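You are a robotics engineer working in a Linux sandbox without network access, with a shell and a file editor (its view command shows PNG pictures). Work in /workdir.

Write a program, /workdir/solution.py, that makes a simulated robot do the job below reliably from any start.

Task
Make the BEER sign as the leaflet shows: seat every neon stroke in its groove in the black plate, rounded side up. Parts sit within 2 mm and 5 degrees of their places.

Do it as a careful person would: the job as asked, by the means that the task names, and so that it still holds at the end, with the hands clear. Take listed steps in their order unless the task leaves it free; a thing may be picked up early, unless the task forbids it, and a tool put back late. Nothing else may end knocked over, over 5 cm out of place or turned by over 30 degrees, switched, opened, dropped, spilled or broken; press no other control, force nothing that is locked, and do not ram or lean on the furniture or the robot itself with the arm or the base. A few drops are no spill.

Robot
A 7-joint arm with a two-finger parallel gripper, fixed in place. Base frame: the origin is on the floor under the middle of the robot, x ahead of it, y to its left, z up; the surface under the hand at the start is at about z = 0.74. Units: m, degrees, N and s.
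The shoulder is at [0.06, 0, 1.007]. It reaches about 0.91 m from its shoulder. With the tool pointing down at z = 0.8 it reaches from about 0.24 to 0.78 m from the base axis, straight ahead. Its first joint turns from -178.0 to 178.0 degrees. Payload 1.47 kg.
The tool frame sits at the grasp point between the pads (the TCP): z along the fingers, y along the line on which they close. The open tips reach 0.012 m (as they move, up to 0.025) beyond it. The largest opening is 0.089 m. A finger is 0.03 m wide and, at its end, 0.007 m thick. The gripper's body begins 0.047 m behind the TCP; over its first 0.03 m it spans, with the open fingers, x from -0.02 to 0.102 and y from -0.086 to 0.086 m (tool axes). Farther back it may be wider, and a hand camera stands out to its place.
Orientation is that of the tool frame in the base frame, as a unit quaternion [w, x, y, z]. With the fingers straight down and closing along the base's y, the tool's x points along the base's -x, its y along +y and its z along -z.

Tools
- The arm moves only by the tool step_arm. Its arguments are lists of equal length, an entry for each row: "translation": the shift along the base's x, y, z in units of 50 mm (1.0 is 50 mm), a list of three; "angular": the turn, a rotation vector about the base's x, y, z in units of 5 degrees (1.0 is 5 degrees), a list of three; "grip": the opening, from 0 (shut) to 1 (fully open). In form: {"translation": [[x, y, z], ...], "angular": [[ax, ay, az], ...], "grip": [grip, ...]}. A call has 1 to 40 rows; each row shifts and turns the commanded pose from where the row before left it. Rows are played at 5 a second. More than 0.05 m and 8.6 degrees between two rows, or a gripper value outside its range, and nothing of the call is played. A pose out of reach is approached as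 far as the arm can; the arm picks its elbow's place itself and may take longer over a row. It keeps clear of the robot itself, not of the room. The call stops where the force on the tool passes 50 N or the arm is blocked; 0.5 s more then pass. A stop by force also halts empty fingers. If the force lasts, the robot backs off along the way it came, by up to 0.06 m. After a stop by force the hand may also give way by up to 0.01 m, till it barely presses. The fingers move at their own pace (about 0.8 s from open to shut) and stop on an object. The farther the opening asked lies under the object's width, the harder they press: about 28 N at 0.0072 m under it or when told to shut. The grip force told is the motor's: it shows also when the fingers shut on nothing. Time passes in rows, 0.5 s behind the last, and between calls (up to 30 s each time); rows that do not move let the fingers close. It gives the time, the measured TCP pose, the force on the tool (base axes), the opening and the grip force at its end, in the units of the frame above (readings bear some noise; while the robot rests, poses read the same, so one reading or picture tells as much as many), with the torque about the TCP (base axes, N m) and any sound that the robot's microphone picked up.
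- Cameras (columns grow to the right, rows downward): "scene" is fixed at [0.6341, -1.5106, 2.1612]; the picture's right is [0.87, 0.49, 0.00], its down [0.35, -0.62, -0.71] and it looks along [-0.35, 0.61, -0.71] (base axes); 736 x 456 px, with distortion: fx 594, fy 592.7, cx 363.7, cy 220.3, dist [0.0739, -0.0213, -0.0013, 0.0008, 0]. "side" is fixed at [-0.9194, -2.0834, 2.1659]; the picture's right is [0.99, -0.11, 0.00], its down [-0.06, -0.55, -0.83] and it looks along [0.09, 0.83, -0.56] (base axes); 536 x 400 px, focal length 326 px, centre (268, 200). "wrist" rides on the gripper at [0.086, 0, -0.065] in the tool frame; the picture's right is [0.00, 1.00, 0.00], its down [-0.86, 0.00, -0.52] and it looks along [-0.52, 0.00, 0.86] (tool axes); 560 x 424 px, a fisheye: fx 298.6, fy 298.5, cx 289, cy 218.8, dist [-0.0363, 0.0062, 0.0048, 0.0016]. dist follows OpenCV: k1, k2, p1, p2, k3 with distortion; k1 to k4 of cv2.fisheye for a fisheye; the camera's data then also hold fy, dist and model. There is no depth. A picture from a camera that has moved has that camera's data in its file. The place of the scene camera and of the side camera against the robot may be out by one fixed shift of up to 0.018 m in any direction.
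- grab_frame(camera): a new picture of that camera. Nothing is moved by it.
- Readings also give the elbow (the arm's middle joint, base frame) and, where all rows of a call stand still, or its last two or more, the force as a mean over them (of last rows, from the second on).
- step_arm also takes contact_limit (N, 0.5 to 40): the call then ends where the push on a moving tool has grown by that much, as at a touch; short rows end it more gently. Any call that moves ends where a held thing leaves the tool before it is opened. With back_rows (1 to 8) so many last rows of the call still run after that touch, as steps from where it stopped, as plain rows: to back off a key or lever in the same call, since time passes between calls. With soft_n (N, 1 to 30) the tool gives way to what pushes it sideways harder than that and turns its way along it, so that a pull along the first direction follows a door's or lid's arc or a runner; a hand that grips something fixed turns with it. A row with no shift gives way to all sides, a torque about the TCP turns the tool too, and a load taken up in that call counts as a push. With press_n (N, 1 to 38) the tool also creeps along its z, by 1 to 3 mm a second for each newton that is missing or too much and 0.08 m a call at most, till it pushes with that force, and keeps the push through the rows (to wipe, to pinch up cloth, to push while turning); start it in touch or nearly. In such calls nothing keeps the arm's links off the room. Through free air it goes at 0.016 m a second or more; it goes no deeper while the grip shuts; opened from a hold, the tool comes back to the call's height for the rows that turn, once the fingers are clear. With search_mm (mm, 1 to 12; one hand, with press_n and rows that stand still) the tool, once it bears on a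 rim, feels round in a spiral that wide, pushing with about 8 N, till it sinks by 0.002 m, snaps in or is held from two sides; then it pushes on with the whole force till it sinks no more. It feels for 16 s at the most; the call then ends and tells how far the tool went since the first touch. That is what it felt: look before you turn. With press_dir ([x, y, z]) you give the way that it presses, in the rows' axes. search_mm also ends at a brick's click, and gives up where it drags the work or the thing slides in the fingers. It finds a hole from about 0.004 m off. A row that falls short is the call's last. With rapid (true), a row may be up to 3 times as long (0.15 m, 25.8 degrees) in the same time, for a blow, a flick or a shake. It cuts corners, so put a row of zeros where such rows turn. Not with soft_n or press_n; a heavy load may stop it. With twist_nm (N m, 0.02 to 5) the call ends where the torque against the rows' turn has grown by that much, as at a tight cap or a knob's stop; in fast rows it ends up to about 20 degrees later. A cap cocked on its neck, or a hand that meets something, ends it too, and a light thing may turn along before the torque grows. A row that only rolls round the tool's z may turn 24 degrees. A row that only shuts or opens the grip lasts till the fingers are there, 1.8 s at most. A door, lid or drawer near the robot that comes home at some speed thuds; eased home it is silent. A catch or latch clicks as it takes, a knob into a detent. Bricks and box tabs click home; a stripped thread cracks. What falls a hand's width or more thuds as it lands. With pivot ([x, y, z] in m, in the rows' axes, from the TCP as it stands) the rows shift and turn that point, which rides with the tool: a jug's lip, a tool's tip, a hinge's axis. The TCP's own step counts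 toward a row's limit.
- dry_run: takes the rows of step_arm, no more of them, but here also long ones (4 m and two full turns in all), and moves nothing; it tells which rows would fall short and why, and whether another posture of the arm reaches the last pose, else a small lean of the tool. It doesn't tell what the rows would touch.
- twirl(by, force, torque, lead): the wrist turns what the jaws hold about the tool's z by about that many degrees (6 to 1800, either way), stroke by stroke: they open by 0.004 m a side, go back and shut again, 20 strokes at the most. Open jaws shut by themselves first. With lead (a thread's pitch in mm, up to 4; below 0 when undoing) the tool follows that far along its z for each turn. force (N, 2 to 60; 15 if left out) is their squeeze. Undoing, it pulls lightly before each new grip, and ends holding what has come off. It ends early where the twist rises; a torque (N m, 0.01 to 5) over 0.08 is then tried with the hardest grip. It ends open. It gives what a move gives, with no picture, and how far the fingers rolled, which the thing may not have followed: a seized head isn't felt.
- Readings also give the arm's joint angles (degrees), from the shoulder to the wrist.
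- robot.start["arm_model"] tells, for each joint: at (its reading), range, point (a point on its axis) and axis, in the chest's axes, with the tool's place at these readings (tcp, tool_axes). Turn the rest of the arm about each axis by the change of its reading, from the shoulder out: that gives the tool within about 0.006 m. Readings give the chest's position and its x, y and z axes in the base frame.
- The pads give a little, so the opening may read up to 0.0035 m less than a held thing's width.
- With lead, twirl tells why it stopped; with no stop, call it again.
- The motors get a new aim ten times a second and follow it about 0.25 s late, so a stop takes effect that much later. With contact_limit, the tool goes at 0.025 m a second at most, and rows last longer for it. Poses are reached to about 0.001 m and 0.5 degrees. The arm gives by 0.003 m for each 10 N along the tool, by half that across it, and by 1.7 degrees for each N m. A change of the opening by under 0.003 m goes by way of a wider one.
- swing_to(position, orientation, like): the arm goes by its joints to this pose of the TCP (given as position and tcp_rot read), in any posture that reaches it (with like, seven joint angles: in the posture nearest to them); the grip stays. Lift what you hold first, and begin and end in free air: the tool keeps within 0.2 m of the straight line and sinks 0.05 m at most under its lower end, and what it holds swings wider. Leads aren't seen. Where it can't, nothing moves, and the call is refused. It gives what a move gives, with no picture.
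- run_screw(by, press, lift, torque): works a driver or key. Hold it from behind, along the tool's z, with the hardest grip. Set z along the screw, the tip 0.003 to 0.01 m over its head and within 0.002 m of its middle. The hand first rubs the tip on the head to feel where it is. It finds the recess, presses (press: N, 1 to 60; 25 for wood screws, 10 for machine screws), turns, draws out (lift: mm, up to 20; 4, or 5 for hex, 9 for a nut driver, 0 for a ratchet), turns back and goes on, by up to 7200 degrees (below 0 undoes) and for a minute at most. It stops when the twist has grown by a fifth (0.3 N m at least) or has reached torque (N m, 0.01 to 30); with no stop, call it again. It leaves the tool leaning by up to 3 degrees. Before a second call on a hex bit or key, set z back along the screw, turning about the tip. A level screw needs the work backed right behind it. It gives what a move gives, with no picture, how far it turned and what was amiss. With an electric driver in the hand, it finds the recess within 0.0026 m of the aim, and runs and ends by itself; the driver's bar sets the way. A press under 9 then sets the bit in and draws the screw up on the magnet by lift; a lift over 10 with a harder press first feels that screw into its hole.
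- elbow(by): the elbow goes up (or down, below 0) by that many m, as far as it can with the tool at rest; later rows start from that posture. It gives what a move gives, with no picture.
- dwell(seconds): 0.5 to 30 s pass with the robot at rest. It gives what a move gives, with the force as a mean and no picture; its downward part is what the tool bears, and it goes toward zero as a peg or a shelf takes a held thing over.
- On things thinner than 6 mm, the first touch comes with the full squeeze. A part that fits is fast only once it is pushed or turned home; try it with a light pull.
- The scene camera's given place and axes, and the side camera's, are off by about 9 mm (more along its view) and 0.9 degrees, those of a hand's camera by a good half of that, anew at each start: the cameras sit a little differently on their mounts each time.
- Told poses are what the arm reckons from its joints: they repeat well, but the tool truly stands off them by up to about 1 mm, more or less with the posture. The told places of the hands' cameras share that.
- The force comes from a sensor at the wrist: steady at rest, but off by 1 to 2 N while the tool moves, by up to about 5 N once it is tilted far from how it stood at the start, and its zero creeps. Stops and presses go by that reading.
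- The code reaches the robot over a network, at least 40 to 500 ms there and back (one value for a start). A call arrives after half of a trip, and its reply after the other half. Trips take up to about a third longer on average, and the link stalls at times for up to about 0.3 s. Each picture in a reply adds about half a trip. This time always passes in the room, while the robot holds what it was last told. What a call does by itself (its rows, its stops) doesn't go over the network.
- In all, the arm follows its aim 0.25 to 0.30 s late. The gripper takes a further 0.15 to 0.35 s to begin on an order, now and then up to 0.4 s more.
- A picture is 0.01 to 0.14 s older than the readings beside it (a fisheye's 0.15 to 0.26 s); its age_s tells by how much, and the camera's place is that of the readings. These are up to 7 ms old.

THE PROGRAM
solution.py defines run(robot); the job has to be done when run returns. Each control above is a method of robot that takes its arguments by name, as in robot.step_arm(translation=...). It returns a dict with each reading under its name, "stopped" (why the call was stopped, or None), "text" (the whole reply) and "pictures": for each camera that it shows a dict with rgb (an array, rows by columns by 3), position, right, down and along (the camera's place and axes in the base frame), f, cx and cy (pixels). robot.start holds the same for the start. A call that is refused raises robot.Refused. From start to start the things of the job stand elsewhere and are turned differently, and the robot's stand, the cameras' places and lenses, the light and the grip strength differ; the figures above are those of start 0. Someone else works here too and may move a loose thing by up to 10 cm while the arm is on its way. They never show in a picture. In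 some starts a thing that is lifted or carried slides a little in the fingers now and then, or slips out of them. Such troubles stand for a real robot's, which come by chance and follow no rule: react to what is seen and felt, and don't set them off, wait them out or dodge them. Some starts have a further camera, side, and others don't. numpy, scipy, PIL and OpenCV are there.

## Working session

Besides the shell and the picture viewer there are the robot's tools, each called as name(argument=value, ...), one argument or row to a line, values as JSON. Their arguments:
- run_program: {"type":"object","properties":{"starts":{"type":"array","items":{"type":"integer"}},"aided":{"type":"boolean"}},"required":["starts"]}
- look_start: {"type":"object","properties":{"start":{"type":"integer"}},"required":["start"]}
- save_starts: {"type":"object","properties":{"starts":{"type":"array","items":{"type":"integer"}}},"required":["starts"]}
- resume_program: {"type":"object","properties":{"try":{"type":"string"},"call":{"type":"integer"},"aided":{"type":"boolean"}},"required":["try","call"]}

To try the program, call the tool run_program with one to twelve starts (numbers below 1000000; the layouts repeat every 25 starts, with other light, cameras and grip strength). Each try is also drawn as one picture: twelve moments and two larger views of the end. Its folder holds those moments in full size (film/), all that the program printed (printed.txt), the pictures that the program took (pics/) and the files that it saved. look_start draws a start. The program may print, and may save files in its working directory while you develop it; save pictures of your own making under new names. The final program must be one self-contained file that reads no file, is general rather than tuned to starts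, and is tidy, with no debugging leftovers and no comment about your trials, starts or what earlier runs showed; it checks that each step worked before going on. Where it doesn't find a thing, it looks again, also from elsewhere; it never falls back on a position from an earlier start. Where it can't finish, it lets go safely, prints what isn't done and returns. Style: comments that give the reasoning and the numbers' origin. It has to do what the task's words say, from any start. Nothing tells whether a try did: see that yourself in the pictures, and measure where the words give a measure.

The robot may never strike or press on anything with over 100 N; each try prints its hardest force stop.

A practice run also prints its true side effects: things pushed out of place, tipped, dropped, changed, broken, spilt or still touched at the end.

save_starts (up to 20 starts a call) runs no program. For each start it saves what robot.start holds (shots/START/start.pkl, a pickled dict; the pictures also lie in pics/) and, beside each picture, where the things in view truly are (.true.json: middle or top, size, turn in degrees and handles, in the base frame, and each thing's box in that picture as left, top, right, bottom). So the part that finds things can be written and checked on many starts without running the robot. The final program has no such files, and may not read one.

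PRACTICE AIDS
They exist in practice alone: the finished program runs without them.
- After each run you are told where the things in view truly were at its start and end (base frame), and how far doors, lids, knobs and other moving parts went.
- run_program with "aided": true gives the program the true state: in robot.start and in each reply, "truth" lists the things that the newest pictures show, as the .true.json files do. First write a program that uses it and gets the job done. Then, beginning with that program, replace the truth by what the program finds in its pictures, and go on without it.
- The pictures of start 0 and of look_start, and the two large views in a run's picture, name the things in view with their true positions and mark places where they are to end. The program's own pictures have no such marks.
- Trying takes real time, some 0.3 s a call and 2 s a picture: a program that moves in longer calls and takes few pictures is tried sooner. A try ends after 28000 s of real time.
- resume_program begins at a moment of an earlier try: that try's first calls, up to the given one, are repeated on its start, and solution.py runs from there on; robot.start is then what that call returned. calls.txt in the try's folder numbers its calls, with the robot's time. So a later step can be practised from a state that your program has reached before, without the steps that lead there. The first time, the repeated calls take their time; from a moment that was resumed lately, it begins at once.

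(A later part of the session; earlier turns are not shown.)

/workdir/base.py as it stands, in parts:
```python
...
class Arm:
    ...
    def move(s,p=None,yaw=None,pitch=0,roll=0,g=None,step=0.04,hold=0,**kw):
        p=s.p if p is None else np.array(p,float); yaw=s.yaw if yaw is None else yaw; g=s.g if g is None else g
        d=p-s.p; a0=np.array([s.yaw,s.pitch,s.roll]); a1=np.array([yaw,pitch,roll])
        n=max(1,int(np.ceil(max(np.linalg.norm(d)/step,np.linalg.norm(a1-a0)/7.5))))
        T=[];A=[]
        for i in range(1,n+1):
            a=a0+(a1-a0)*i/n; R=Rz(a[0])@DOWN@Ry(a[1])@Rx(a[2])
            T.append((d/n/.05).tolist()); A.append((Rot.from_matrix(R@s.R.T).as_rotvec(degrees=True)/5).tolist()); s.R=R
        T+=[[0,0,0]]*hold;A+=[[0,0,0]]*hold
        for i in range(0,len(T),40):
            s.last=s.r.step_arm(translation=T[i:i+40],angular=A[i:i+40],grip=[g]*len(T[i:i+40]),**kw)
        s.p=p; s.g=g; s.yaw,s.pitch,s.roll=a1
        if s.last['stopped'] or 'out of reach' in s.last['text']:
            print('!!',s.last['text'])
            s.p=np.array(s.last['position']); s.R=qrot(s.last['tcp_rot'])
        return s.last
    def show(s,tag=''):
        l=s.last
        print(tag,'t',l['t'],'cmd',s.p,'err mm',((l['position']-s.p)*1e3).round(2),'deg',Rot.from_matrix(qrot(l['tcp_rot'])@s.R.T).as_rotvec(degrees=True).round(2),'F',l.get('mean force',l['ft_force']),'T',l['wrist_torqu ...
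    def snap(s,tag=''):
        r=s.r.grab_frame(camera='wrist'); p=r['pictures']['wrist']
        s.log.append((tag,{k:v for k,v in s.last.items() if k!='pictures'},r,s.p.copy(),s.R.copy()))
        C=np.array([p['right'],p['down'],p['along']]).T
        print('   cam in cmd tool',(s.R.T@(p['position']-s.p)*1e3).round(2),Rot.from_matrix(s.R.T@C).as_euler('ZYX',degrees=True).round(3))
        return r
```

```bash
cd /workdir; sed -E 's/ +/ /g' runs/005_start0/printed.txt
```

```text
go [-1.7 -0.1 1.1] [-0.32 0. -0.16] [-11.9, -5.5, -4.6, 134.5, -0.9, 50.8, -105.6] 8.3
go [-2.1 -0.1 1.3] [ 0.08 -0.08 0.16] [-11.8, 6.7, -4.8, 140.0, 1.2, 33.2, -107.9] 10.1
updown [-1.8 -0.1 2. ] [ 0.08 -0.08 0.16] [-11.8, 6.7, -4.8, 140.0, 1.2, 33.3, -107.9] 11.5
updown [-2. -0.3 1.3] [ 0.08 -0.08 0.16] [-11.8, 6.7, -4.8, 140.0, 1.2, 33.2, -107.9] 12.9
updown [-1.9 -0.4 1.5] [ 0.08 -0.08 0.16] [-11.8, 6.7, -4.8, 140.0, 1.2, 33.2, -107.9] 14.3
updown [-1.8 -0.4 1.8] [ 0.08 -0.08 0.16] [-11.8, 6.7, -4.8, 140.0, 1.2, 33.3, -107.9] 15.7
updown+x [-1.75 -0.5 1.5 ] [ 0.08 -0.08 0.16] [-11.9, 6.8, -4.8, 139.9, 1.2, 33.3, -107.9] 17.0
updown+x [-1.8 -0.5 1.7] [ 0.08 -0.08 0.16] [-11.9, 6.8, -4.8, 139.9, 1.2, 33.3, -107.9] 18.4
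updown+x [-1.65 -0.4 1.5 ] [ 0.08 -0.08 0.16] [-11.9, 6.8, -4.8, 139.8, 1.2, 33.3, -107.9] 19.8
updown+x [-1.8 -0.4 2. ] [ 0.08 -0.08 0.16] [-11.9, 6.7, -4.8, 139.8, 1.2, 33.4, -107.9] 21.1
updown+x [-1.95 -0.5 2.4 ] [ 0.08 -0.08 0.16] [-11.9, 6.8, -4.8, 139.8, 1.2, 33.4, -107.9] 22.5
updown+x [-2.4 -0.1 1.7] [ 0.08 -0.08 0.16] [-11.9, 6.8, -4.8, 139.8, 1.2, 33.3, -107.9] 23.9
updown10+y [-2.3 0.25 1.8 ] [ 0.08 -0.08 0.16] [-11.8, 6.7, -4.7, 139.9, 1.2, 33.3, -107.8] 25.3
updown10+y [-1.8 0. 1.7] [ 0.08 -0.08 0.16] [-11.9, 6.8, -4.7, 139.8, 1.2, 33.3, -107.8] 26.6
updown10+y [-1.9 -0.25 1.7 ] [ 0.08 -0.08 0.16] [-11.9, 6.8, -4.7, 139.8, 1.2, 33.3, -107.8] 28.0
updown10+y [-1.9 -0.4 1.6] [ 0.08 -0.08 0.16] [-11.9, 6.8, -4.7, 139.8, 1.2, 33.3, -107.8] 29.4
updown10+y [-2.1 -0.35 1.7 ] [ 0.08 -0.08 0.32] [-11.9, 6.8, -4.6, 139.9, 1.2, 33.3, -107.8] 30.8
updown10+y [-2. 0.3 1.9] [ 0.08 -0.08 0.16] [-11.9, 6.8, -4.6, 139.9, 1.2, 33.3, -107.7] 32.1
updown1-x [-1.85 0.3 1.9 ] [ 0.08 -0.08 0.16] [-11.9, 6.7, -4.6, 139.9, 1.2, 33.3, -107.7] 33.5
updown1-x [-1.7 0.3 1.9] [ 0.08 -0.08 0.16] [-11.9, 6.7, -4.6, 139.9, 1.2, 33.3, -107.7] 34.9
updown1-x [-1.55 0.3 1.9 ] [ 0.08 -0.08 0.16] [-11.9, 6.7, -4.6, 139.9, 1.2, 33.3, -107.7] 36.3
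updown1-x [-1.4 0.3 1.9] [ 0.08 -0.08 0.16] [-11.9, 6.7, -4.6, 139.9, 1.2, 33.3, -107.7] 37.6
updown1-x [-2.45 -0.3 1.8 ] [ 0.08 -0.08 0.16] [-11.9, 6.6, -4.6, 140.0, 1.2, 33.3, -107.8] 39.0
updown1-x [-2.3 -0.3 1.7] [ 0.08 -0.08 0.16] [-11.9, 6.6, -4.6, 140.0, 1.2, 33.3, -107.8] 40.4
down1 [-1.8 -0.3 1.3] [ 0.08 -0.08 0.16] [-11.9, 6.8, -4.6, 140.0, 1.2, 33.1, -107.8] 41.6
down1 [-1.9 -0.4 1.6] [ 0.08 -0.08 0.16] [-11.9, 7.0, -4.6, 140.1, 1.2, 32.9, -107.8] 42.8
down1 [-1.8 -0.6 1.5] [ 0.08 -0.08 0.16] [-11.9, 7.1, -4.6, 140.1, 1.3, 32.7, -107.8] 43.9
down1 [-2. -0.5 1.5] [ 0.08 -0.08 0.16] [-11.9, 7.3, -4.6, 140.1, 1.3, 32.5, -107.8] 45.1
down1 [-2. -0.5 1.6] [ 0.08 -0.08 0.16] [-11.9, 7.4, -4.6, 140.1, 1.3, 32.3, -107.9] 46.3
down1 [-1.9 -0.5 1.5] [ 0.08 -0.08 0.16] [-12.0, 7.6, -4.6, 140.2, 1.4, 32.2, -107.9] 47.5
up [-2.2 -0.4 1.2] [ 0.08 -0.08 0.16] [-11.9, 6.7, -4.6, 140.1, 1.2, 33.1, -107.8] 48.6
soft [-2.35 -0.4 1.1 ] [ 0.08 -0.08 0.16] [-11.9, 6.7, -4.6, 140.1, 1.2, 33.1, -107.8] 49.8
soft [-2.5 -0.4 1.1] [ 0.08 -0.08 0.16] [-11.9, 6.7, -4.6, 140.1, 1.2, 33.1, -107.8] 51.0
soft [-1.65 0.2 2.1 ] [ 0.08 -0.08 0.16] [-11.9, 6.7, -4.6, 139.9, 1.2, 33.3, -107.6] 52.1
soft [-1.9 0.2 2.1] [ 0.08 -0.08 0.16] [-11.9, 6.7, -4.6, 139.9, 1.2, 33.3, -107.7] 53.3
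soft [-2.05 0.2 2.1 ] [ 0.08 -0.08 0.16] [-11.9, 6.7, -4.6, 139.9, 1.2, 33.3, -107.7] 54.5
soft [-2.2 0.2 2.1] [ 0.08 -0.08 0.16] [-11.9, 6.7, -4.6, 139.9, 1.2, 33.3, -107.7] 55.7
softdown [-1.9 -0.7 1.6] [ 0.08 -0.08 0.16] [-11.9, 6.9, -4.6, 139.9, 1.2, 33.1, -107.8] 56.8
softdown [-2.1 -0.7 1.4] [ 0.08 -0.08 0.16] [-11.9, 7.1, -4.6, 139.9, 1.3, 32.9, -107.8] 58.0
softdown [-1.9 -0.5 1.6] [ 0.08 -0.08 0.16] [-11.9, 7.3, -4.6, 140.0, 1.3, 32.7, -107.8] 59.2
softdown [-2.2 -0.3 1.5] [ 0.08 -0.08 0.16] [-12.0, 7.4, -4.6, 140.0, 1.3, 32.5, -107.8] 60.4
cl [-2.1 -0.45 1.6 ] [ 0.08 -0.08 0.16] [-12.0, 7.4, -4.6, 140.0, 1.3, 32.5, -107.8] 61.5
cl [-2.1 -0.6 1.5] [ 0.08 -0.08 0.16] [-12.0, 7.4, -4.6, 140.0, 1.3, 32.5, -107.8] 62.7
cl [-2.1 -0.75 1.5 ] [ 0.08 -0.08 0.16] [-12.0, 7.4, -4.6, 140.0, 1.3, 32.5, -107.8] 63.9
cl [-2.1 -0.9 1.5] [ 0.08 -0.08 0.16] [-12.0, 7.4, -4.6, 140.0, 1.3, 32.5, -107.8] 65.1
cl [-2.1 -1.05 1.5 ] [ 0.08 -0.08 0.16] [-12.0, 7.4, -4.6, 140.0, 1.3, 32.5, -107.8] 66.2
cl [-2.1 -1.2 1.5] [ 0.08 -0.08 0.16] [-12.0, 7.4, -4.6, 140.0, 1.3, 32.5, -107.8] 67.4
cldown [-2.5 -0.3 1.3] [ 0.08 -0.08 0.16] [-11.9, 7.6, -4.5, 140.2, 1.3, 32.1, -107.7] 68.6
cldown [-2.4 -0.5 1.5] [ 0.08 -0.08 0.16] [-11.9, 8.0, -4.5, 140.2, 1.4, 31.8, -107.8] 69.8
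cldown [-2.2 -0.7 1. ] [ 0.08 -0.08 0.16] [-11.9, 8.4, -4.5, 140.2, 1.5, 31.4, -107.8] 71.0
up [-2.4 -0.6 1.4] [ 0.08 -0.08 0.16] [-11.9, 5.2, -4.6, 139.8, 0.9, 34.9, -107.4] 72.2
press [-2.3 -0.75 1.3 ] [ 0.08 -0.08 0.16] [-11.9, 5.2, -4.6, 139.8, 0.9, 34.9, -107.4] 73.3
press [-2.6 -0.6 0.1] [ 0.08 -0.08 0.16] [-11.9, 5.4, -4.6, 139.8, 1.0, 34.7, -107.5] 74.5
press [-2.6 -0.75 0.2 ] [ 0.08 -0.08 0.16] [-11.9, 5.4, -4.6, 139.8, 1.0, 34.7, -107.5] 75.7
press [-2.7 -1.1 -0.9] [ 0.08 -0.08 0.16] [-11.9, 5.5, -4.6, 139.9, 1.0, 34.5, -107.5] 76.8
press [-1.8 -0.75 -1.9 ] [ 0.08 -0.08 0.16] [-11.8, 5.8, -4.5, 139.7, 1.0, 34.4, -107.4] 78.0
t: 78.0
position: [0.4591, -0.1172, 0.8081]
tcp_rot: [0.0, 0.706, 0.708, 0.001]
ft_force: [0.7, -0.3, 0.5]
wrist_torque: [0.04, 0.11, 0.0]
grip_width: 0.0887
grasp_force: 0.1
joint angles: [-11.8, 5.8, -4.5, 139.7, 1.0, 34.4, -107.4]
elbow: [0.1389, -0.021, 1.2931]
joints allow a turn about the tool's z of: [280.0, -70.0]
chest position: [-0.0001, -0.0, 1.0069]
chest axes: [[1.0, 0.0, 0.0], [0.0, 1.0, 0.0], [0.0, 0.0, 1.0]]
up [-2.2 -0.95 -1.2 ] [ 0.08 -0.24 0.32] [-11.8, 1.5, -4.6, 138.7, 0.4, 39.7, -107.0] 79.2
swing [-0.25 0.2 -0.2 ] [ 0.08 -0.24 0.16] [-11.9, 0.4, -4.7, 137.7, 0.2, 41.8, -107.0] 80.3
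swing [-0.3 0.2 -0.2] [ 0.08 -0.08 0.16] [-11.9, 0.4, -4.7, 137.7, 0.2, 41.8, -107.0] 81.2
swing [-0.55 0.2 -0.2 ] [ 0.08 -0.08 0.16] [-11.9, 0.4, -4.7, 137.7, 0.2, 41.8, -107.0] 82.2
swing [-0.6 0.2 -0.2] [ 0.08 -0.08 0.16] [-11.9, 0.4, -4.7, 137.7, 0.2, 41.8, -107.0] 83.2
swing [-0.75 0.2 -0.2 ] [ 0.08 -0.08 0.16] [-11.9, 0.4, -4.7, 137.7, 0.2, 41.8, -107.0] 84.2
down2 [-0.45 0.2 -0.2 ] [ 0.08 -0.08 0.16] [-11.9, 0.7, -4.7, 137.8, 0.3, 41.4, -107.0] 85.3
down2 [-0.45 0.1 -0.3 ] [ 0.08 -0.08 0.16] [-11.9, 0.9, -4.7, 137.9, 0.3, 41.1, -107.1] 86.5
down2 [-0.15 0. -0.6 ] [ 0.08 -0.08 0.16] [-11.9, 1.3, -4.7, 137.9, 0.3, 40.7, -107.1] 87.7
down2 [-0.05 0.2 -0.4 ] [ 0.08 -0.08 0.16] [-11.9, 1.6, -4.7, 138.0, 0.4, 40.4, -107.1] 88.9
go [-0.7 0.1 0. ] [-0.11 0. 0. ] [-13.0, -5.1, -3.5, 134.3, -0.5, 50.7, -16.2] 92.5
go [-0.9 0. -0.7] [-0.11 0. 0. ] [-12.9, 7.2, -3.6, 139.8, 0.7, 33.0, -17.1] 94.2
updown [-0.9 0. -0.3] [-0.11 0. 0. ] [-12.9, 7.2, -3.6, 139.8, 0.7, 33.0, -17.1] 95.6
updown [-0.5 0.1 -0.1] [-0.11 0. 0. ] [-12.9, 7.1, -3.6, 139.8, 0.7, 33.1, -17.0] 97.0
updown [-0.6 0.3 -0.7] [-0.11 0. 0. ] [-12.9, 7.3, -3.6, 139.8, 0.7, 33.0, -17.0] 98.4
updown [-0.3 0.3 -0.5] [-0.11 0. 0. ] [-12.9, 7.3, -3.6, 139.7, 0.7, 33.0, -17.0] 99.7
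updown+x [-0.25 0.2 -0.3 ] [-0.11 0. 0. ] [-12.9, 7.3, -3.6, 139.6, 0.7, 33.1, -17.0] 101.1
updown+x [-0.6 0.3 -0.3] [-0.11 0. 0. ] [-12.9, 7.2, -3.6, 139.7, 0.7, 33.0, -17.0] 102.5
updown+x [-0.75 0.3 -0.2 ] [-0.11 0. 0. ] [-12.9, 7.2, -3.6, 139.7, 0.7, 33.1, -17.0] 103.9
updown+x [-0.4 0.1 -0.2] [-0.11 0. 0. ] [-12.9, 7.3, -3.6, 139.6, 0.7, 33.1, -17.0] 105.2
updown+x [-0.65 0.2 -0.2 ] [-0.11 0. 0. ] [-12.9, 7.3, -3.6, 139.6, 0.7, 33.1, -17.0] 106.6
updown+x [-0.8 0.2 -0.2] [-0.11 0. 0. ] [-12.8, 7.3, -3.6, 139.6, 0.7, 33.1, -17.0] 108.0
updown10+y [-0.7 0.05 -0.6 ] [-0.11 0. 0. ] [-12.8, 7.3, -3.6, 139.6, 0.7, 33.0, -17.0] 109.4
updown10+y [-0.6 -0.1 0.1] [-0.11 0. 0. ] [-12.8, 7.2, -3.7, 139.6, 0.7, 33.1, -17.0] 110.8
updown10+y [-1.8 -0.15 -0.1 ] [-0.11 0. 0. ] [-12.8, 7.1, -3.7, 139.8, 0.7, 33.1, -17.0] 112.1
updown10+y [-0.2 -0.2 -0.1] [-0.11 0. 0. ] [-12.7, 7.3, -3.7, 139.5, 0.7, 33.1, -17.0] 113.5
updown10+y [-1.4 0.05 -0.2 ] [-0.11 0. 0. ] [-12.7, 7.2, -3.7, 139.7, 0.7, 33.1, -17.0] 114.9
updown10+y [-0.8 -0.3 -0.5] [-0.11 0. 0. ] [-12.7, 7.4, -3.7, 139.6, 0.7, 33.1, -17.0] 116.2
updown1-x [-0.65 -0.3 -0.5 ] [-0.11 0. 0. ] [-12.7, 7.3, -3.7, 139.6, 0.7, 33.0, -17.0] 117.6
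updown1-x [-0.6 -0.3 -0.6] [-0.11 0. 0. ] [-12.7, 7.3, -3.7, 139.6, 0.7, 33.0, -17.0] 119.0
updown1-x [-0.45 -0.2 -0.6 ] [-0.11 0. 0. ] [-12.7, 7.3, -3.7, 139.7, 0.7, 33.0, -17.0] 120.4
updown1-x [-0.4 -0.2 -0.6] [-0.11 0. 0. ] [-12.7, 7.3, -3.7, 139.7, 0.7, 33.0, -17.0] 121.7
updown1-x [-0.05 -0.3 0.2 ] [-0.11 0. 0. ] [-12.7, 7.2, -3.7, 139.7, 0.7, 33.1, -17.0] 123.1
updown1-x [ 0. -0.2 0.1] [-0.11 0. 0. ] [-12.7, 7.2, -3.7, 139.7, 0.7, 33.1, -17.0] 124.5
down1 [-0.1 -0.1 0.2] [-0.11 0. 0. ] [-12.7, 7.3, -3.7, 139.7, 0.7, 33.0, -17.0] 125.7
down1 [-0.1 -0.1 0.1] [-0.11 0. 0. ] [-12.7, 7.5, -3.7, 139.7, 0.7, 32.8, -17.0] 126.8
down1 [-0.3 0. 0.2] [-0.11 0. 0. ] [-12.7, 7.6, -3.7, 139.8, 0.8, 32.6, -17.0] 128.0
down1 [-0.2 -0.2 0.1] [-0.11 0. 0. ] [-12.7, 7.8, -3.7, 139.8, 0.8, 32.4, -17.0] 129.2
down1 [-0.3 0. 0. ] [-0.11 0. 0. ] [-12.7, 7.9, -3.7, 139.8, 0.8, 32.2, -17.0] 130.3
down1 [-0.1 -0.1 0.1] [-0.11 0. 0. ] [-12.7, 8.1, -3.7, 139.9, 0.8, 32.1, -17.0] 131.5
up [-0.6 -0.2 -0.5] [-0.11 0. 0. ] [-12.7, 7.2, -3.7, 139.8, 0.7, 33.0, -16.9] 132.7
soft [-0.65 -0.2 -0.5 ] [-0.11 0. 0. ] [-12.7, 7.2, -3.7, 139.8, 0.7, 33.0, -16.9] 133.9
soft [-0.8 -0.2 -0.5] [-0.11 0. 0. ] [-12.7, 7.2, -3.7, 139.8, 0.7, 33.0, -16.9] 135.1
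soft [-0.95 -0.2 -0.5 ] [-0.11 0. 0. ] [-12.7, 7.2, -3.7, 139.8, 0.7, 33.0, -16.9] 136.2
soft [-1.1 -0.2 -0.5] [-0.11 0. 0. ] [-12.7, 7.2, -3.7, 139.8, 0.7, 33.0, -16.9] 137.4
soft [-1.25 -0.2 -0.5 ] [-0.11 0. 0. ] [-12.7, 7.2, -3.7, 139.8, 0.7, 33.0, -16.9] 138.6
soft [-1.4 -0.2 -0.5] [-0.11 0. 0. ] [-12.7, 7.2, -3.7, 139.8, 0.7, 33.0, -16.9] 139.8
softdown [-1. -1. -0.3] [-0.11 0. 0. ] [-12.7, 7.5, -3.7, 139.6, 0.7, 32.9, -17.1] 141.0
softdown [-0.8 -0.8 -0.4] [-0.11 0. 0. ] [-12.7, 7.6, -3.7, 139.7, 0.8, 32.7, -17.1] 142.2
softdown [-0.9 -0.7 -0.4] [-0.11 0. 0. ] [-12.7, 7.7, -3.7, 139.7, 0.8, 32.5, -17.1] 143.3
softdown [-1.1 -0.7 -0.3] [-0.11 0. 0. ] [-12.7, 7.9, -3.7, 139.8, 0.8, 32.3, -17.1] 144.5
cl [-1.1 -0.85 -0.2 ] [-0.11 0. 0. ] [-12.7, 7.9, -3.7, 139.7, 0.8, 32.3, -17.1] 145.7
cl [-1.1 -1. -0.3] [-0.11 0. 0. ] [-12.7, 7.9, -3.7, 139.7, 0.8, 32.3, -17.1] 146.9
cl [-0.8 0.15 -0.3 ] [-0.11 0. 0. ] [-12.6, 7.9, -3.7, 139.8, 0.8, 32.3, -16.9] 148.1
cl [-0.8 -0.1 -0.3] [-0.11 0. 0. ] [-12.6, 7.9, -3.7, 139.8, 0.8, 32.3, -16.9] 149.2
cl [-0.8 -0.25 -0.3 ] [-0.11 0. 0. ] [-12.6, 7.9, -3.7, 139.8, 0.8, 32.3, -16.9] 150.4
cl [-0.8 -0.4 -0.3] [-0.11 0. 0. ] [-12.6, 7.9, -3.7, 139.8, 0.8, 32.3, -16.9] 151.6
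cldown [-0.5 -0.2 -0.5] [-0.11 0. 0. ] [-12.6, 8.2, -3.6, 139.8, 0.8, 32.0, -16.9] 152.8
cldown [-0.8 -0.2 -0.6] [-0.11 0. 0. ] [-12.6, 8.5, -3.6, 139.8, 0.9, 31.6, -17.0] 153.9
cldown [-0.8 -0.1 -0.4] [-0.11 0. 0. ] [-12.6, 8.8, -3.6, 139.9, 0.9, 31.3, -17.0] 155.1
up [-0.5 -0.7 -0.6] [-0.11 -0.11 0. ] [-12.6, 5.8, -3.8, 139.4, 0.5, 34.7, -16.8] 156.3
press [-0.6 -0.75 -0.9 ] [-0.11 0. 0. ] [-12.6, 5.9, -3.8, 139.4, 0.5, 34.7, -16.8] 157.5
press [-0.6 -1. -0.8] [-0.11 0. 0. ] [-12.6, 5.9, -3.8, 139.4, 0.5, 34.7, -16.8] 158.7
press [-1.1 -0.35 -1.7 ] [-0.11 0. 0. ] [-12.5, 5.9, -3.7, 139.6, 0.5, 34.5, -16.7] 159.8
press [-0.8 -0.6 -2.7] [-0.11 0. 0. ] [-12.5, 6.0, -3.7, 139.6, 0.5, 34.3, -16.7] 161.0
press [-0.9 -0.65 -2.7 ] [-0.11 0. 0. ] [-12.5, 6.0, -3.7, 139.6, 0.5, 34.3, -16.7] 162.2
t: 162.2
position: [0.46, -0.1171, 0.8073]
tcp_rot: [0.001, 1.0, 0.0, 0.0]
ft_force: [-0.1, -0.2, 0.4]
wrist_torque: [0.03, -0.02, 0.0]
grip_width: 0.0887
grasp_force: 0.1
joint angles: [-12.5, 6.0, -3.7, 139.6, 0.5, 34.3, -16.7]
elbow: [0.1402, -0.0211, 1.2929]
joints allow a turn about the tool's z of: [190.0, -160.0]
chest position: [-0.0001, -0.0, 1.0069]
chest axes: [[1.0, 0.0, 0.0], [0.0, 1.0, 0.0], [0.0, 0.0, 1.0]]
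up [-1.1 -0.55 -2.4 ] [-0.11 -0.11 0. ] [-12.4, 1.8, -3.8, 138.5, 0.0, 39.7, -16.3] 163.3
swing [-0.05 -0.4 0.1 ] [-0.11 0. 0. ] [-12.6, 0.4, -4.0, 137.6, -0.1, 41.9, -16.5] 164.4
swing [ 0. 0.1 -0.2] [-0.11 0. 0. ] [-12.5, 0.5, -4.0, 137.6, -0.1, 41.9, -16.4] 165.5
swing [-0.15 0.1 -0.1 ] [-0.11 0. 0. ] [-12.5, 0.4, -4.0, 137.6, -0.1, 41.9, -16.4] 166.5
swing [-0.3 0.3 -0.1] [-0.11 0. 0. ] [-12.5, 0.5, -4.0, 137.6, -0.1, 41.9, -16.4] 167.5
swing [-0.45 0.3 -0.1 ] [-0.11 0. 0. ] [-12.5, 0.5, -4.0, 137.6, -0.1, 41.9, -16.4] 168.4
down2 [-0.45 0.3 -0.3 ] [-0.11 0. 0. ] [-12.5, 0.7, -4.0, 137.7, -0.1, 41.5, -16.5] 169.6
down2 [-0.35 0.3 -0.2 ] [-0.11 0. 0. ] [-12.5, 0.9, -4.0, 137.8, 0.0, 41.2, -16.5] 170.8
down2 [-0.35 0.4 0. ] [-0.11 0. 0. ] [-12.5, 1.2, -4.0, 137.9, 0.0, 40.8, -16.5] 172.0
down2 [-0.45 0.2 -0.1 ] [-0.11 0. 0. ] [-12.5, 1.5, -4.0, 138.0, 0.0, 40.5, -16.5] 173.2
```

```bash
cd /workdir; python3 -c "
import pickle,cv2,numpy as np
L=pickle.load(open('runs/004_start0/log.pkl','rb'))
I=[l[2]['pictures']['wrist']['rgb'][:,:,::-1] for l in L]
print(len(I))
g=lambda i:cv2.resize((255*(i/255.)**.6).astype(np.uint8),None,fx=1.7,fy=1.7,interpolation=cv2.INTER_CUBIC)
cv2.imwrite('v/a.png',np.hstack([g(I[4]),g(I[-3])]))
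"
```

```text
48
```

View /workdir/v/a.png

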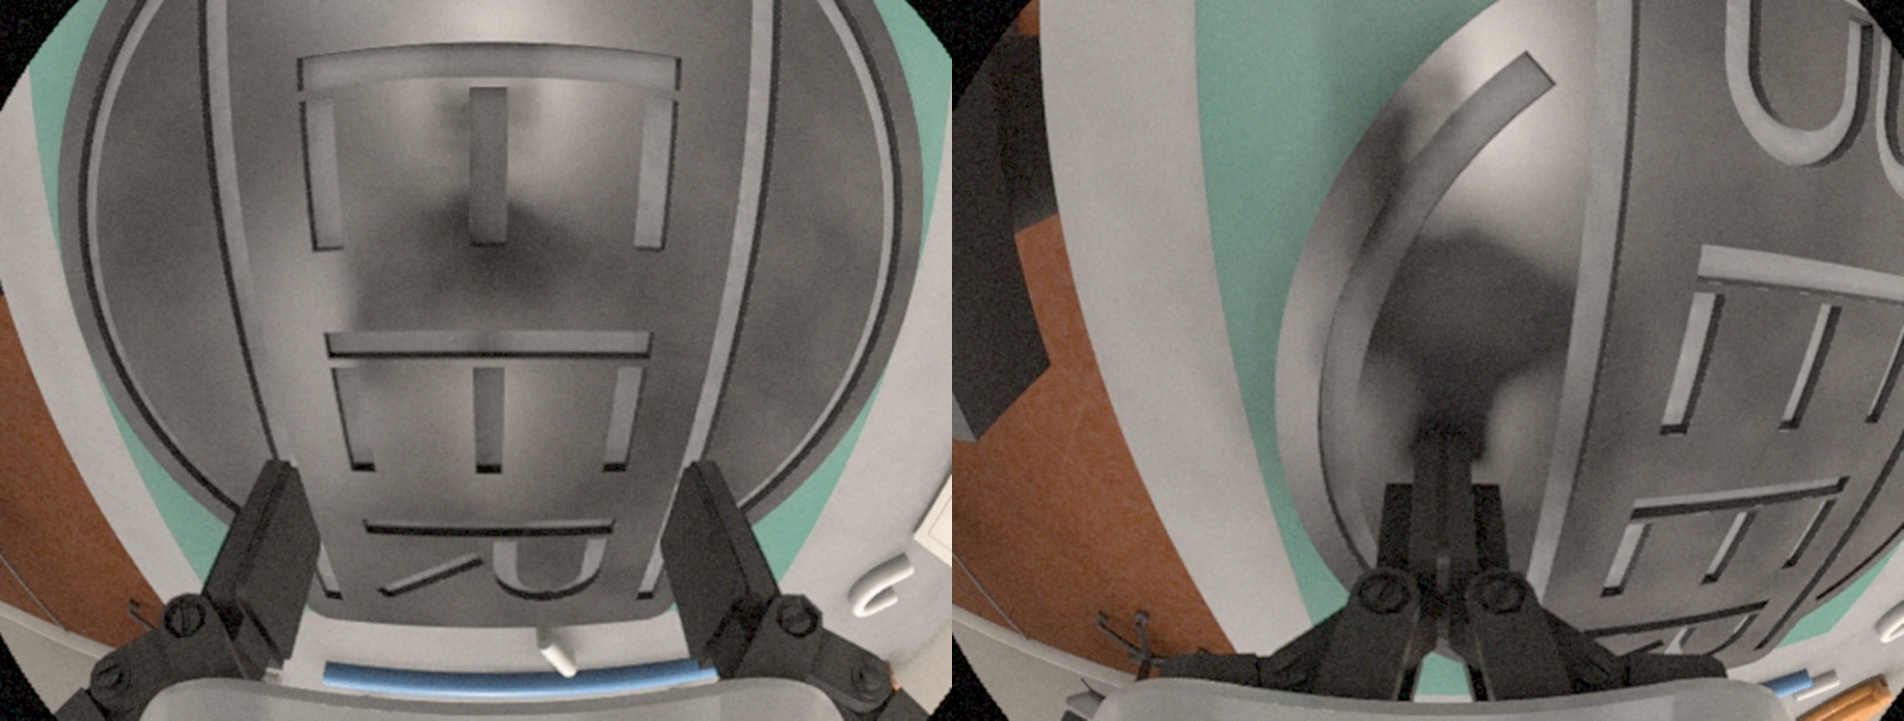

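```bash
cd /workdir; cat > cal.py <<'EOF'
import pickle,cv2,numpy as np,sys
from scipy.spatial.transform import Rotation as Rot
from scipy.optimize import least_squares
np.set_printoptions(precision=2,suppress=True,linewidth=200)
def se3(v):
    T=np.eye(4); T[:3,3]=v[:3]; T[:3,:3]=Rot.from_rotvec(v[3:6],degrees=True).as_matrix(); return T
def camT(p):
    T=np.eye(4); T[:3,:3]=Rot.from_matrix(np.array([p['right'],p['down'],p['along']]).T).as_matrix(); T[:3,3]=p['position']*1e3; return T
def proj(p,Y,I=(0,0,0,0)):
    r=np.hypot(Y[...,0],Y[...,1])+1e-12; th=np.arctan2(r,Y[...,2]); k=p['dist']; t2=th*th
    td=th*(1+t2*(k[0]+I[3]/100+t2*(k[1]+t2*(k[2]+t2*k[3]))))
    return np.stack([p['cx']+I[1]+(p['f']+I[0])*td*Y[...,0]/r,p['cy']+I[2]+(p['fy']+I[0])*td*Y[...,1]/r],-1)
def ap(T,P): return P@T[:3,:3].T+T[:3,3]
inv=np.linalg.inv
M0=dict(hw=4.25,depth=4,ux0=-134,ux1=-60,ux2=14,ux3=88,uL=91,bx0=-33.3,bx1=41,by=41,bL=39,ly=68.7,lL=281,aR=128,aA=49,wx0=-107,wx1=115,wy=23.5,wr=17.5,wl=20,gx=118.9,gy=-25.1,ga=-55.8,gL=51,W=160,H=85,R=143,ay=0,lx=0,uy=0)
names=list(M0)
def model(m):
    P=[];N=[];K=[]
    def groove(c,t,x,y,a):
        n=np.c_[-t[:,1],t[:,0]]; R=Rot.from_euler('z',a,degrees=True).as_matrix()[:2,:2]
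        p=[c[1:-1]+n[1:-1]*m['hw'],c[1:-1]-n[1:-1]*m['hw']]; q=[-n[1:-1],n[1:-1]]
        for e,s in((0,1),(-1,-1)):
            p.append(c[e]+np.array([-2,0,2])[:,None]*n[e]); q.append(np.tile(s*t[e],(3,1)))
        P.append(np.vstack(p)@R.T+[x,y]); N.append(np.vstack(q)@R.T); K.append(np.zeros(len(P[-1])))
    def st(L,n): return np.c_[np.linspace(-L/2,L/2,n),np.zeros(n)],np.tile([1.,0],(n,1))
    for i in range(4): groove(*st(m['uL'],24),m[f'ux{i}'],m['uy'],90)
    for i in range(2):
        for j in(-1,0,1): groove(*st(m['bL'],11),m[f'bx{i}'],j*m['by']+m['uy'],0)
    for j in(-1,1):
        groove(*st(m['lL'],60),m['lx'],j*m['ly'],0)
        a=np.radians(np.linspace(-1,1,50)*m['aA']); groove(m['aR']*np.c_[np.cos(a),np.sin(a)],np.c_[-np.sin(a),np.cos(a)],0,j*m['ay'],90*j)
    groove(*st(m['gL'],14),m['gx'],m['gy'],m['ga'])
    a=np.radians(np.linspace(-90,90,17)); l=np.linspace(-m['wl'],0,6)[:-1]
    c=np.vstack([np.c_[l,l*0-m['wr']],m['wr']*np.c_[np.cos(a),np.sin(a)],np.c_[l[::-1],l*0+m['wr']]]); t=np.vstack([np.tile([1,0],(5,1)),np.c_[-np.sin(a),np.cos(a)],np.tile([-1,0],(5,1))])
    for x,y in((m['wx0'],1),(m['wx0'],-1),(m['wx1'],1)): groove(c,t,x,y*m['wy']+m['uy'],0)
    for s in(-1,1):
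        y=np.linspace(-65,65,26); P.append(np.c_[y*0+s*m['W'],y]); N.append(np.tile([s,0],(26,1))); K.append(np.ones(26))
        x=np.r_[np.linspace(-143,-122,5),np.linspace(122,143,5)]; P.append(np.c_[x,x*0+s*m['H']]); N.append(np.tile([0,s],(10,1))); K.append(np.ones(10))
        a=np.radians(np.linspace(40,140,40)); n=s*np.c_[np.cos(a),np.sin(a)]; P.append(n*m['R']); N.append(n); K.append(np.ones(40))
    P=np.vstack(P);N=np.vstack(N);K=np.concatenate(K); z=np.zeros((len(P),1))
    g=K==0
    return np.vstack([np.c_[P,z],np.c_[P,z-m['depth']][g]]),np.vstack([np.c_[N,z],np.c_[N,z][g]]),np.r_[K,np.full(g.sum(),2)]
def measure(p,T,m,R,I):
    P,N,K=model(m); c=inv(T)[:3,3]
    uv=proj(p,ap(T,P),I); t=proj(p,ap(T,P+np.cross(N,[0,0,.1])),I)-uv; t/=np.linalg.norm(t,axis=1)[:,None]; n=np.c_[-t[:,1],t[:,0]]
    n*=np.sign(((proj(p,ap(T,P+.1*N),I)-uv)*n).sum(1))[:,None]
    face=((c-P)*N).sum(1)>0
    band=np.abs(((proj(p,ap(T,P+[0,0,m['depth']]),I)-uv)*n).sum(1))
    slope=((c-P)*N).sum(1)/c[2]
    ok=np.where(K==2,face&(band>3)&(slope<1.2),(~face&(band>1))|(band>3)|((K==1)&~face))
    ok&=(uv[:,0]>8)&(uv[:,0]<552)&(uv[:,1]>8)&(uv[:,1]<380)&(np.hypot(uv[:,0]-289,uv[:,1]-219)<300)
    ok&=(uv[:,1]<262)|(abs(uv[:,0]-289)<88)
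    G=cv2.GaussianBlur(p['rgb'].astype(np.float32).mean(2),(0,0),.6)
    s=np.arange(-R-1,R+1.01,.25); pr=0
    for o in(-2,-1,0,1,2):
        q=(uv[:,None]+n[:,None]*s[None,:,None]+o*t[:,None]).astype(np.float32); pr=pr+cv2.remap(G,q[...,0],q[...,1],cv2.INTER_CUBIC)/5
    g=pr[:,4:]-pr[:,:-4]; s=s[2:-2]
    pol=np.where(K==2,1,np.where(face,-1,0))
    g=np.where(pol[:,None]==0,abs(g),g*pol[:,None])
    i=g.argmax(1); ok&=(i>0)&(i<len(s)-1); i=i.clip(1,len(s)-2); r=np.arange(len(i))
    a,b,cc=g[r,i-1],g[r,i],g[r,i+1]; d=s[i]+.25*.5*(a-cc)/np.minimum(a-2*b+cc,-1e-6); ok&=b>3
    return np.where(ok)[0],(uv+n*d[:,None])[ok],n[ok],np.minimum(b[ok]/8,1),(K+3*face)[ok]
if __name__=='__main__':
    L=[l for l in pickle.load(open('runs/004_start0/log.pkl','rb')) if l[0]=='cal' and l[1]['grip_width']>.08]
    pics=[l[2]['pictures']['wrist'] for l in L]; C=[camT(p) for p in pics]; n=len(pics)
    Tp0=se3([460,-119,752,0,0,-90.])
    x=np.zeros(6+6+4+len(names)+6*n)
    def unpack(x): return se3(x[:6]),Tp0@se3(x[6:12]),x[12:16],{k:M0[k]+x[16+i] for i,k in enumerate(names)},x[16+len(names):].reshape(n,6)
    for it,(R,use,sm,sv) in enumerate([(10,[0,1,6,11,16],.01,.01),(8,[0,1,2,6,7,11,12,16,17],.01,.01),(5,[0,1,2,6,7,11,12,16,17],.01,.01),(4,range(n),.01,.3),(2.5,range(n),3,.3),(1.5,range(n),3,.3),(1.5,range(n),3,.3)]):
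        X,Tp,I,m,V=unpack(x)
        ms={i:measure(pics[i],inv(C[i]@X)@Tp@se3(V[i]),m,R,I) for i in use}
        sig=np.r_[[6]*3,[1]*3,10,10,3,.3,.3,3,np.array([1,1,1,1])*sm,[sm]*len(names),np.tile([sv]*3+[sv/4]*3,n)]
        def res(x,parts=False,only=None):
            X,Tp,I,m,V=unpack(x); P=model(m)[0]
            r=[((proj(pics[i],ap(inv(C[i]@X)@Tp@se3(V[i]),P[k]),I)-uv)*nn).sum(1)*(1 if parts else w/.5) for i,(k,uv,nn,w,_) in ms.items()]
            return r if parts else np.concatenate(r)
        own=np.concatenate([np.full(len(v[0]),i) for i,v in ms.items()])
        for _ in range(3):
            r=res(x); g=16+len(names); J=np.zeros((len(r),len(x)))
            for j in range(g): d=x.copy(); d[j]+=1e-3; J[:,j]=(res(d)-r)/1e-3
            for j in range(6): d=x.copy(); d[g+j::6]+=1e-3; J[np.arange(len(r)),g+j+6*own]=(res(d)-r)/1e-3
            dx=0*x
            for _ in range(3):
                w=1/(1+((r+J@dx)/(R*.6))**2); dx=-np.linalg.solve(J.T@(J*w[:,None])+np.diag(sig**-2.),J.T@(w*r)+x/sig**2)
            x=x+dx
        r=np.concatenate(res(x,True)); print(it,len(r),np.median(abs(r)),x[:16])
    X,Tp,I,m,V=unpack(x); print({k:round(float(v),2) for k,v in m.items()}); print(V)
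    cl=np.concatenate([v[4] for v in ms.values()])
    for c in np.unique(cl): print(c,(cl==c).sum(),np.median(r[cl==c]),np.median(abs(r[cl==c])))
    pickle.dump((X,Tp,I,m),open('cal0.pkl','wb')); print(Tp)
EOF
time python3 cal.py
```

```text
0 2058 2.677810924100985 [-7.36  0.22 -4.38 -0.16  1.79 -1.15  1.38  2.51  7.96 -1.58  1.55  2.35 -0.02 -0.   -0.   -0.07]
1 3752 3.1873306321981216 [-3.75  3.27 -8.53  0.28  1.04 -1.21  1.59  2.5  10.86 -1.49  2.16  2.37 -0.    0.   -0.   -0.07]
2 3402 2.360885089379054 [ -3.31   8.01 -10.11   1.15   1.    -1.44   2.65   2.53  13.73  -1.75   2.72   2.7   -0.    -0.    -0.    -0.03]
3 7426 1.3411678592312715 [ -3.58   6.81 -10.31   0.75   1.12  -1.62   2.26   2.53  13.01  -2.03   2.53   2.67  -0.01  -0.     0.    -0.02]
4 6600 0.7557431166702302 [-4.19  7.27 -9.77  0.33  0.1  -1.63  1.85  2.37 13.31 -2.04  2.24  2.49 -1.62 -5.82  2.29  0.02]
5 6022 0.5918527270715483 [-4.2   7.74 -9.8   0.16 -0.29 -1.61  1.8   2.33 13.89 -2.01  2.13  2.4  -1.92 -7.69  3.3  -0.14]
6 5930 0.5368357361975693 [-4.25  8.08 -9.89  0.   -0.57 -1.61  1.71  2.29 14.42 -1.95  2.08  2.34 -2.35 -9.09  4.14 -0.19]
{'hw': 3.93, 'depth': 4.29, 'ux0': -133.24, 'ux1': -59.75, 'ux2': 14.72, 'ux3': 88.17, 'uL': 90.01, 'bx0': -33.29, 'bx1': 41.41, 'by': 41.47, 'bL': 40.73, 'ly': 68.58, 'lL': 279.72, 'aR': 129.15, 'aA': 48.95, 'wx0': -106.72, 'wx1': 114.03, 'wy': 23.36, 'wr': 18.06, 'wl': 20.28, 'gx': 118.92, 'gy': -24.9, 'ga': -56.89, 'gL': 51.13, 'W': 158.71, 'H': 84.3, 'R': 142.45, 'ay': -1.87, 'lx': -1.3, 'uy': 0.31}
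[[ 1.2   1.83 -0.12 -0.06  0.06 -0.08]
 [ 2.1   1.16  2.43 -0.03 -0.13  0.07]
 [-0.48 -0.75  0.67 -0.31  0.09  0.11]
 [ 0.42 -0.1  -0.37 -0.05  0.1   0.08]
 [-0.79  0.53  0.1   0.14  0.28 -0.2 ]
 [-1.29 -0.1   0.39 -0.03 -0.02 -0.14]
 [ 0.38  0.4   1.01  0.04 -0.06  0.02]
 [ 0.8  -0.92 -2.07 -0.01 -0.12  0.24]
 [ 0.2   0.92  0.54  0.18 -0.13  0.05]
 [-0.27 -0.44  0.05 -0.01 -0.02  0.04]
 [-0.11  0.48 -0.82  0.03 -0.03  0.11]
 [ 1.47 -1.58 -0.49 -0.07  0.07 -0.01]
 [ 0.47  0.19  0.14 -0.03 -0.2  -0.07]
 [-0.84  0.82  1.36  0.   -0.06  0.17]
 [ 0.51 -1.42 -0.66  0.02  0.01  0.09]
 [-0.3   0.93 -0.73 -0.1  -0.1  -0.1 ]
 [ 0.59  0.39  0.26  0.12  0.01  0.04]
 [-0.82 -1.54  0.41  0.18 -0.03 -0.03]
 [ 0.38  0.38 -0.89  0.11  0.03 -0.1 ]
 [ 1.2  -1.08  0.01  0.07  0.12 -0.2 ]
 [-0.12  0.27 -0.02 -0.12  0.17 -0.17]
 [-1.93  0.65  0.64 -0.07 -0.05  0.04]
 [-0.45  0.15 -0.66 -0.09 -0.01  0.01]
 [-0.15 -0.54 -1.16  0.04  0.24 -0.03]
 [-1.6  -0.3  -0.53  0.01 -0.06  0.  ]
 [-0.56  0.84 -0.51 -0.06 -0.08  0.05]
 [-0.02 -1.17  1.18  0.01  0.05  0.01]]
0.0 3766 -0.02388816230791375 0.5099983689740428
1.0 636 0.01929957293246927 0.6696908621248638
3.0 847 0.07720639097804236 0.5480772941597665
5.0 681 -0.0017983582125431462 0.4794564756223137
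[[   0.04    1.      0.03  462.29]
 [  -1.      0.04   -0.04 -120.71]
 [  -0.04   -0.03    1.    766.42]
 [   0.      0.      0.      1.  ]]
real	0m8.654s
user	0m10.993s
sys	0m0.278s
```

```bash
cd /workdir; python3 - <<'EOF'
s=open('cal.py').read()
s=s.replace("    s=np.arange(-R-1","""    if R>3:
        f=cv2.GaussianBlur(p['rgb'].astype(np.float32),(0,0),1.); G=2*np.clip(f[...,1]-f[...,0],0,99); ok&=(K==1)&~face
    s=np.arange(-R-1""")
s=s.replace("pol=np.where(K==2,1,np.where(face,-1,0))","pol=np.where(K==2,1,np.where(face,-1,(R>3)*1))")
s=s.replace("[(10,[0,1,6,11,16],.01,.01),(8,[0,1,2,6,7,11,12,16,17],.01,.01),(5,[0,1,2,6,7,11,12,16,17],.01,.01),(4,range(n),.01,.3),(2.5,range(n),3,.3)","[(25,[0,1,6,11,16],.01,.01),(12,[0,1,2,6,7,11,12,16,17],.01,.01),(5,[0,1,2,6,7,11,12,16,17],.01,.01),(4,range(n),.01,.3),(3,range(n),.5,.3),(2.5,range(n),3,.3)")
open('cal.py','w').write(s)
EOF
python3 cal.py
```

```text
0 556 0.14593642034197082 [ 0.13  2.   -5.26  0.11  0.18 -0.23 -0.67  0.93 -1.82  0.03  0.    0.21  0.    0.   -0.    0.  ]
1 946 0.1738036571679363 [ 0.8   1.98 -6.35  0.08  0.05 -0.13 -0.73  0.87 -0.86 -0.01 -0.01  0.05 -0.    0.   -0.   -0.01]
2 949 0.16663297046933132 [ 0.78  1.96 -6.36  0.08  0.06 -0.13 -0.72  0.87 -0.86 -0.   -0.01  0.04 -0.    0.   -0.   -0.01]
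3 1675 0.14405793428843802 [ 0.14  1.96 -6.43  0.08  0.17 -0.13 -0.83  0.86 -0.65 -0.01 -0.02  0.06 -0.    0.   -0.   -0.  ]
4 13718 0.11424011846292854 [ 0.03  2.33 -7.16  0.04  0.31 -0.08 -0.85  0.84 -0.02  0.02 -0.03  0.04  0.75  0.58  0.44 -0.1 ]
5 14559 0.11040387607716505 [ 0.04  2.27 -7.08  0.04  0.31 -0.08 -0.85  0.84 -0.07  0.02 -0.03  0.04  0.74  0.65  0.43 -0.11]
6 14476 0.10496471839354006 [ 0.05  2.23 -7.04  0.04  0.32 -0.08 -0.84  0.84 -0.06  0.02 -0.03  0.04  0.63  0.67  0.32 -0.11]
7 14467 0.10453431069909067 [ 0.05  2.24 -7.04  0.04  0.32 -0.08 -0.84  0.83 -0.05  0.02 -0.03  0.04  0.62  0.67  0.33 -0.11]
{'hw': 4.32, 'depth': 4.48, 'ux0': -133.86, 'ux1': -59.94, 'ux2': 14.0, 'ux3': 87.92, 'uL': 91.13, 'bx0': -33.2, 'bx1': 40.71, 'by': 40.96, 'bL': 39.69, 'ly': 68.93, 'lL': 280.92, 'aR': 127.8, 'aA': 49.28, 'wx0': -107.43, 'wx1': 114.33, 'wy': 23.47, 'wr': 17.46, 'wl': 19.61, 'gx': 118.9, 'gy': -24.94, 'ga': -55.98, 'gL': 51.16, 'W': 159.93, 'H': 84.98, 'R': 142.88, 'ay': 0.01, 'lx': -0.0, 'uy': 0.01}
[[ 0.15 -0.1  -0.05 -0.04 -0.05 -0.01]
 [-0.05  0.02 -0.15  0.03 -0.04  0.02]
 [ 0.05 -0.02  0.06 -0.   -0.02 -0.04]
 [ 0.05  0.1   0.11  0.01  0.   -0.01]
 [-0.04  0.02 -0.06  0.    0.06 -0.01]
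 [-0.05  0.01 -0.01  0.01  0.05 -0.02]
 [ 0.13 -0.06 -0.05 -0.06 -0.04  0.02]
 [-0.07 -0.06 -0.1  -0.02 -0.01  0.02]
 [ 0.1  -0.23 -0.07  0.06  0.01 -0.02]
 [-0.07  0.    0.04 -0.01 -0.01  0.01]
 [-0.04  0.14  0.03  0.02  0.01  0.01]
 [ 0.26  0.21 -0.3  -0.03  0.01  0.02]
 [ 0.11  0.04  0.01  0.01  0.01  0.01]
 [ 0.03 -0.05  0.07 -0.01  0.   -0.03]
 [ 0.08 -0.07 -0.11 -0.02 -0.04 -0.02]
 [ 0.06 -0.14  0.28  0.02  0.   -0.01]
 [ 0.1   0.16 -0.12  0.03  0.06  0.05]
 [-0.05  0.05 -0.06 -0.01 -0.01  0.03]
 [ 0.06  0.02  0.27  0.02  0.   -0.  ]
 [ 0.08 -0.02 -0.07  0.   -0.01  0.02]
 [-0.44  0.01 -0.09  0.02 -0.01  0.01]
 [-0.05 -0.02 -0.1   0.03 -0.02 -0.03]
 [-0.14  0.06  0.21 -0.   -0.02 -0.02]
 [ 0.12  0.13 -0.04  0.   -0.01  0.03]
 [-0.05 -0.02  0.16 -0.04  0.01 -0.  ]
 [ 0.01 -0.12  0.15 -0.02 -0.01 -0.02]
 [-0.34 -0.04 -0.01 -0.01  0.06 -0.01]]
0.0 5924 -0.0007898131802894453 0.11088412397279963
1.0 1677 -0.0033604220519052393 0.08590460701277139
3.0 3698 -0.022261646214484718 0.11959272711202165
4.0 22 0.015540806698660384 0.13548556486152602
5.0 3146 0.007624677737154553 0.09244771105223007
[[   0.      1.     -0.    460.83]
 [  -1.      0.      0.   -118.16]
 [   0.      0.      1.    751.95]
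 [   0.      0.      0.      1.  ]]
```

```bash
cd /workdir; sed -i "s/print('!!',s.last\['text'\])/print('!!',s.last['stopped'] or s.last['text'])/; /cam in cmd tool/d" base.py; sed -i "s/,l\['joint angles'\],l\['stopped'\],l.get('sound',''))/,{k:v for k,v in l.items() if 'sound' in k or 'hear' in k})/" base.py; cat base.py > solution.py; cat >> solution.py <<'EOF'
def run(robot):
    a=Arm(robot)
    def go(p,yaw=None,g=None,tol=.0003):
        p=np.array(p)/1e3
        a.move(a.p+p-a.last['position'],yaw,g=g,hold=1)
        for i in range(6):
            e=p-a.last['position']
            if np.hypot(e[0],e[1])<tol and abs(e[2])<.0006: break
            a.move(a.p+e*.7+[0,0,.002]); a.move(a.p-[0,0,.002],hold=1)
    W=lambda w:w/88.7
    for (x,y,yaw),(tx,ty,tyaw),off in (((329,124,11),(460.9,15.85,0),0),((317,-339,41),(460.8,-84.9,90),1.2)):
        go([x,y,900],yaw)
        c,s=np.cos(np.radians(yaw)),np.sin(np.radians(yaw))
        go([x-50*c,y-50*s,810],tol=1); a.snap('part')
        go([x,y,800],g=W(20)); a.snap('above')
        go([x,y,771]); a.show('low'); a.snap('low')
        a.move(g=0); a.move(hold=2); a.show('grip'); a.snap('grip')
        go([x,y,810],tol=1); a.show('lift'); a.snap('lift')
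        go([tx,ty,810],tyaw,tol=1)
        go([tx+off,ty,785],tol=.0002); a.show('hover'); a.snap('hover')
        for i in range(14):
            a.move(a.p-[0,0,.001],hold=2); a.show('down'); print(a.last['position'])
            if a.last['ft_force'][2]>25: break
        a.snap('in')
        a.move(a.p+[0,0,a.last['ft_force'][2]*.0003],hold=2); a.show('unload')
        a.move(g=W(14)); a.show('open')
        go([tx,ty,805],tol=1); a.snap('after')
        go([tx,ty,795],g=0)
        for i in range(20):
            a.move(a.p-[0,0,.001],hold=2); print('press',a.last['position'],a.last['mean force'],a.last.get('sound'))
            if a.last['ft_force'][2]>30: break
        go([tx,ty,820],g=1,tol=1); a.snap('after')
    pickle.dump(a.log,open('log.pkl','wb'))
EOF
```

```text
(no output)
```

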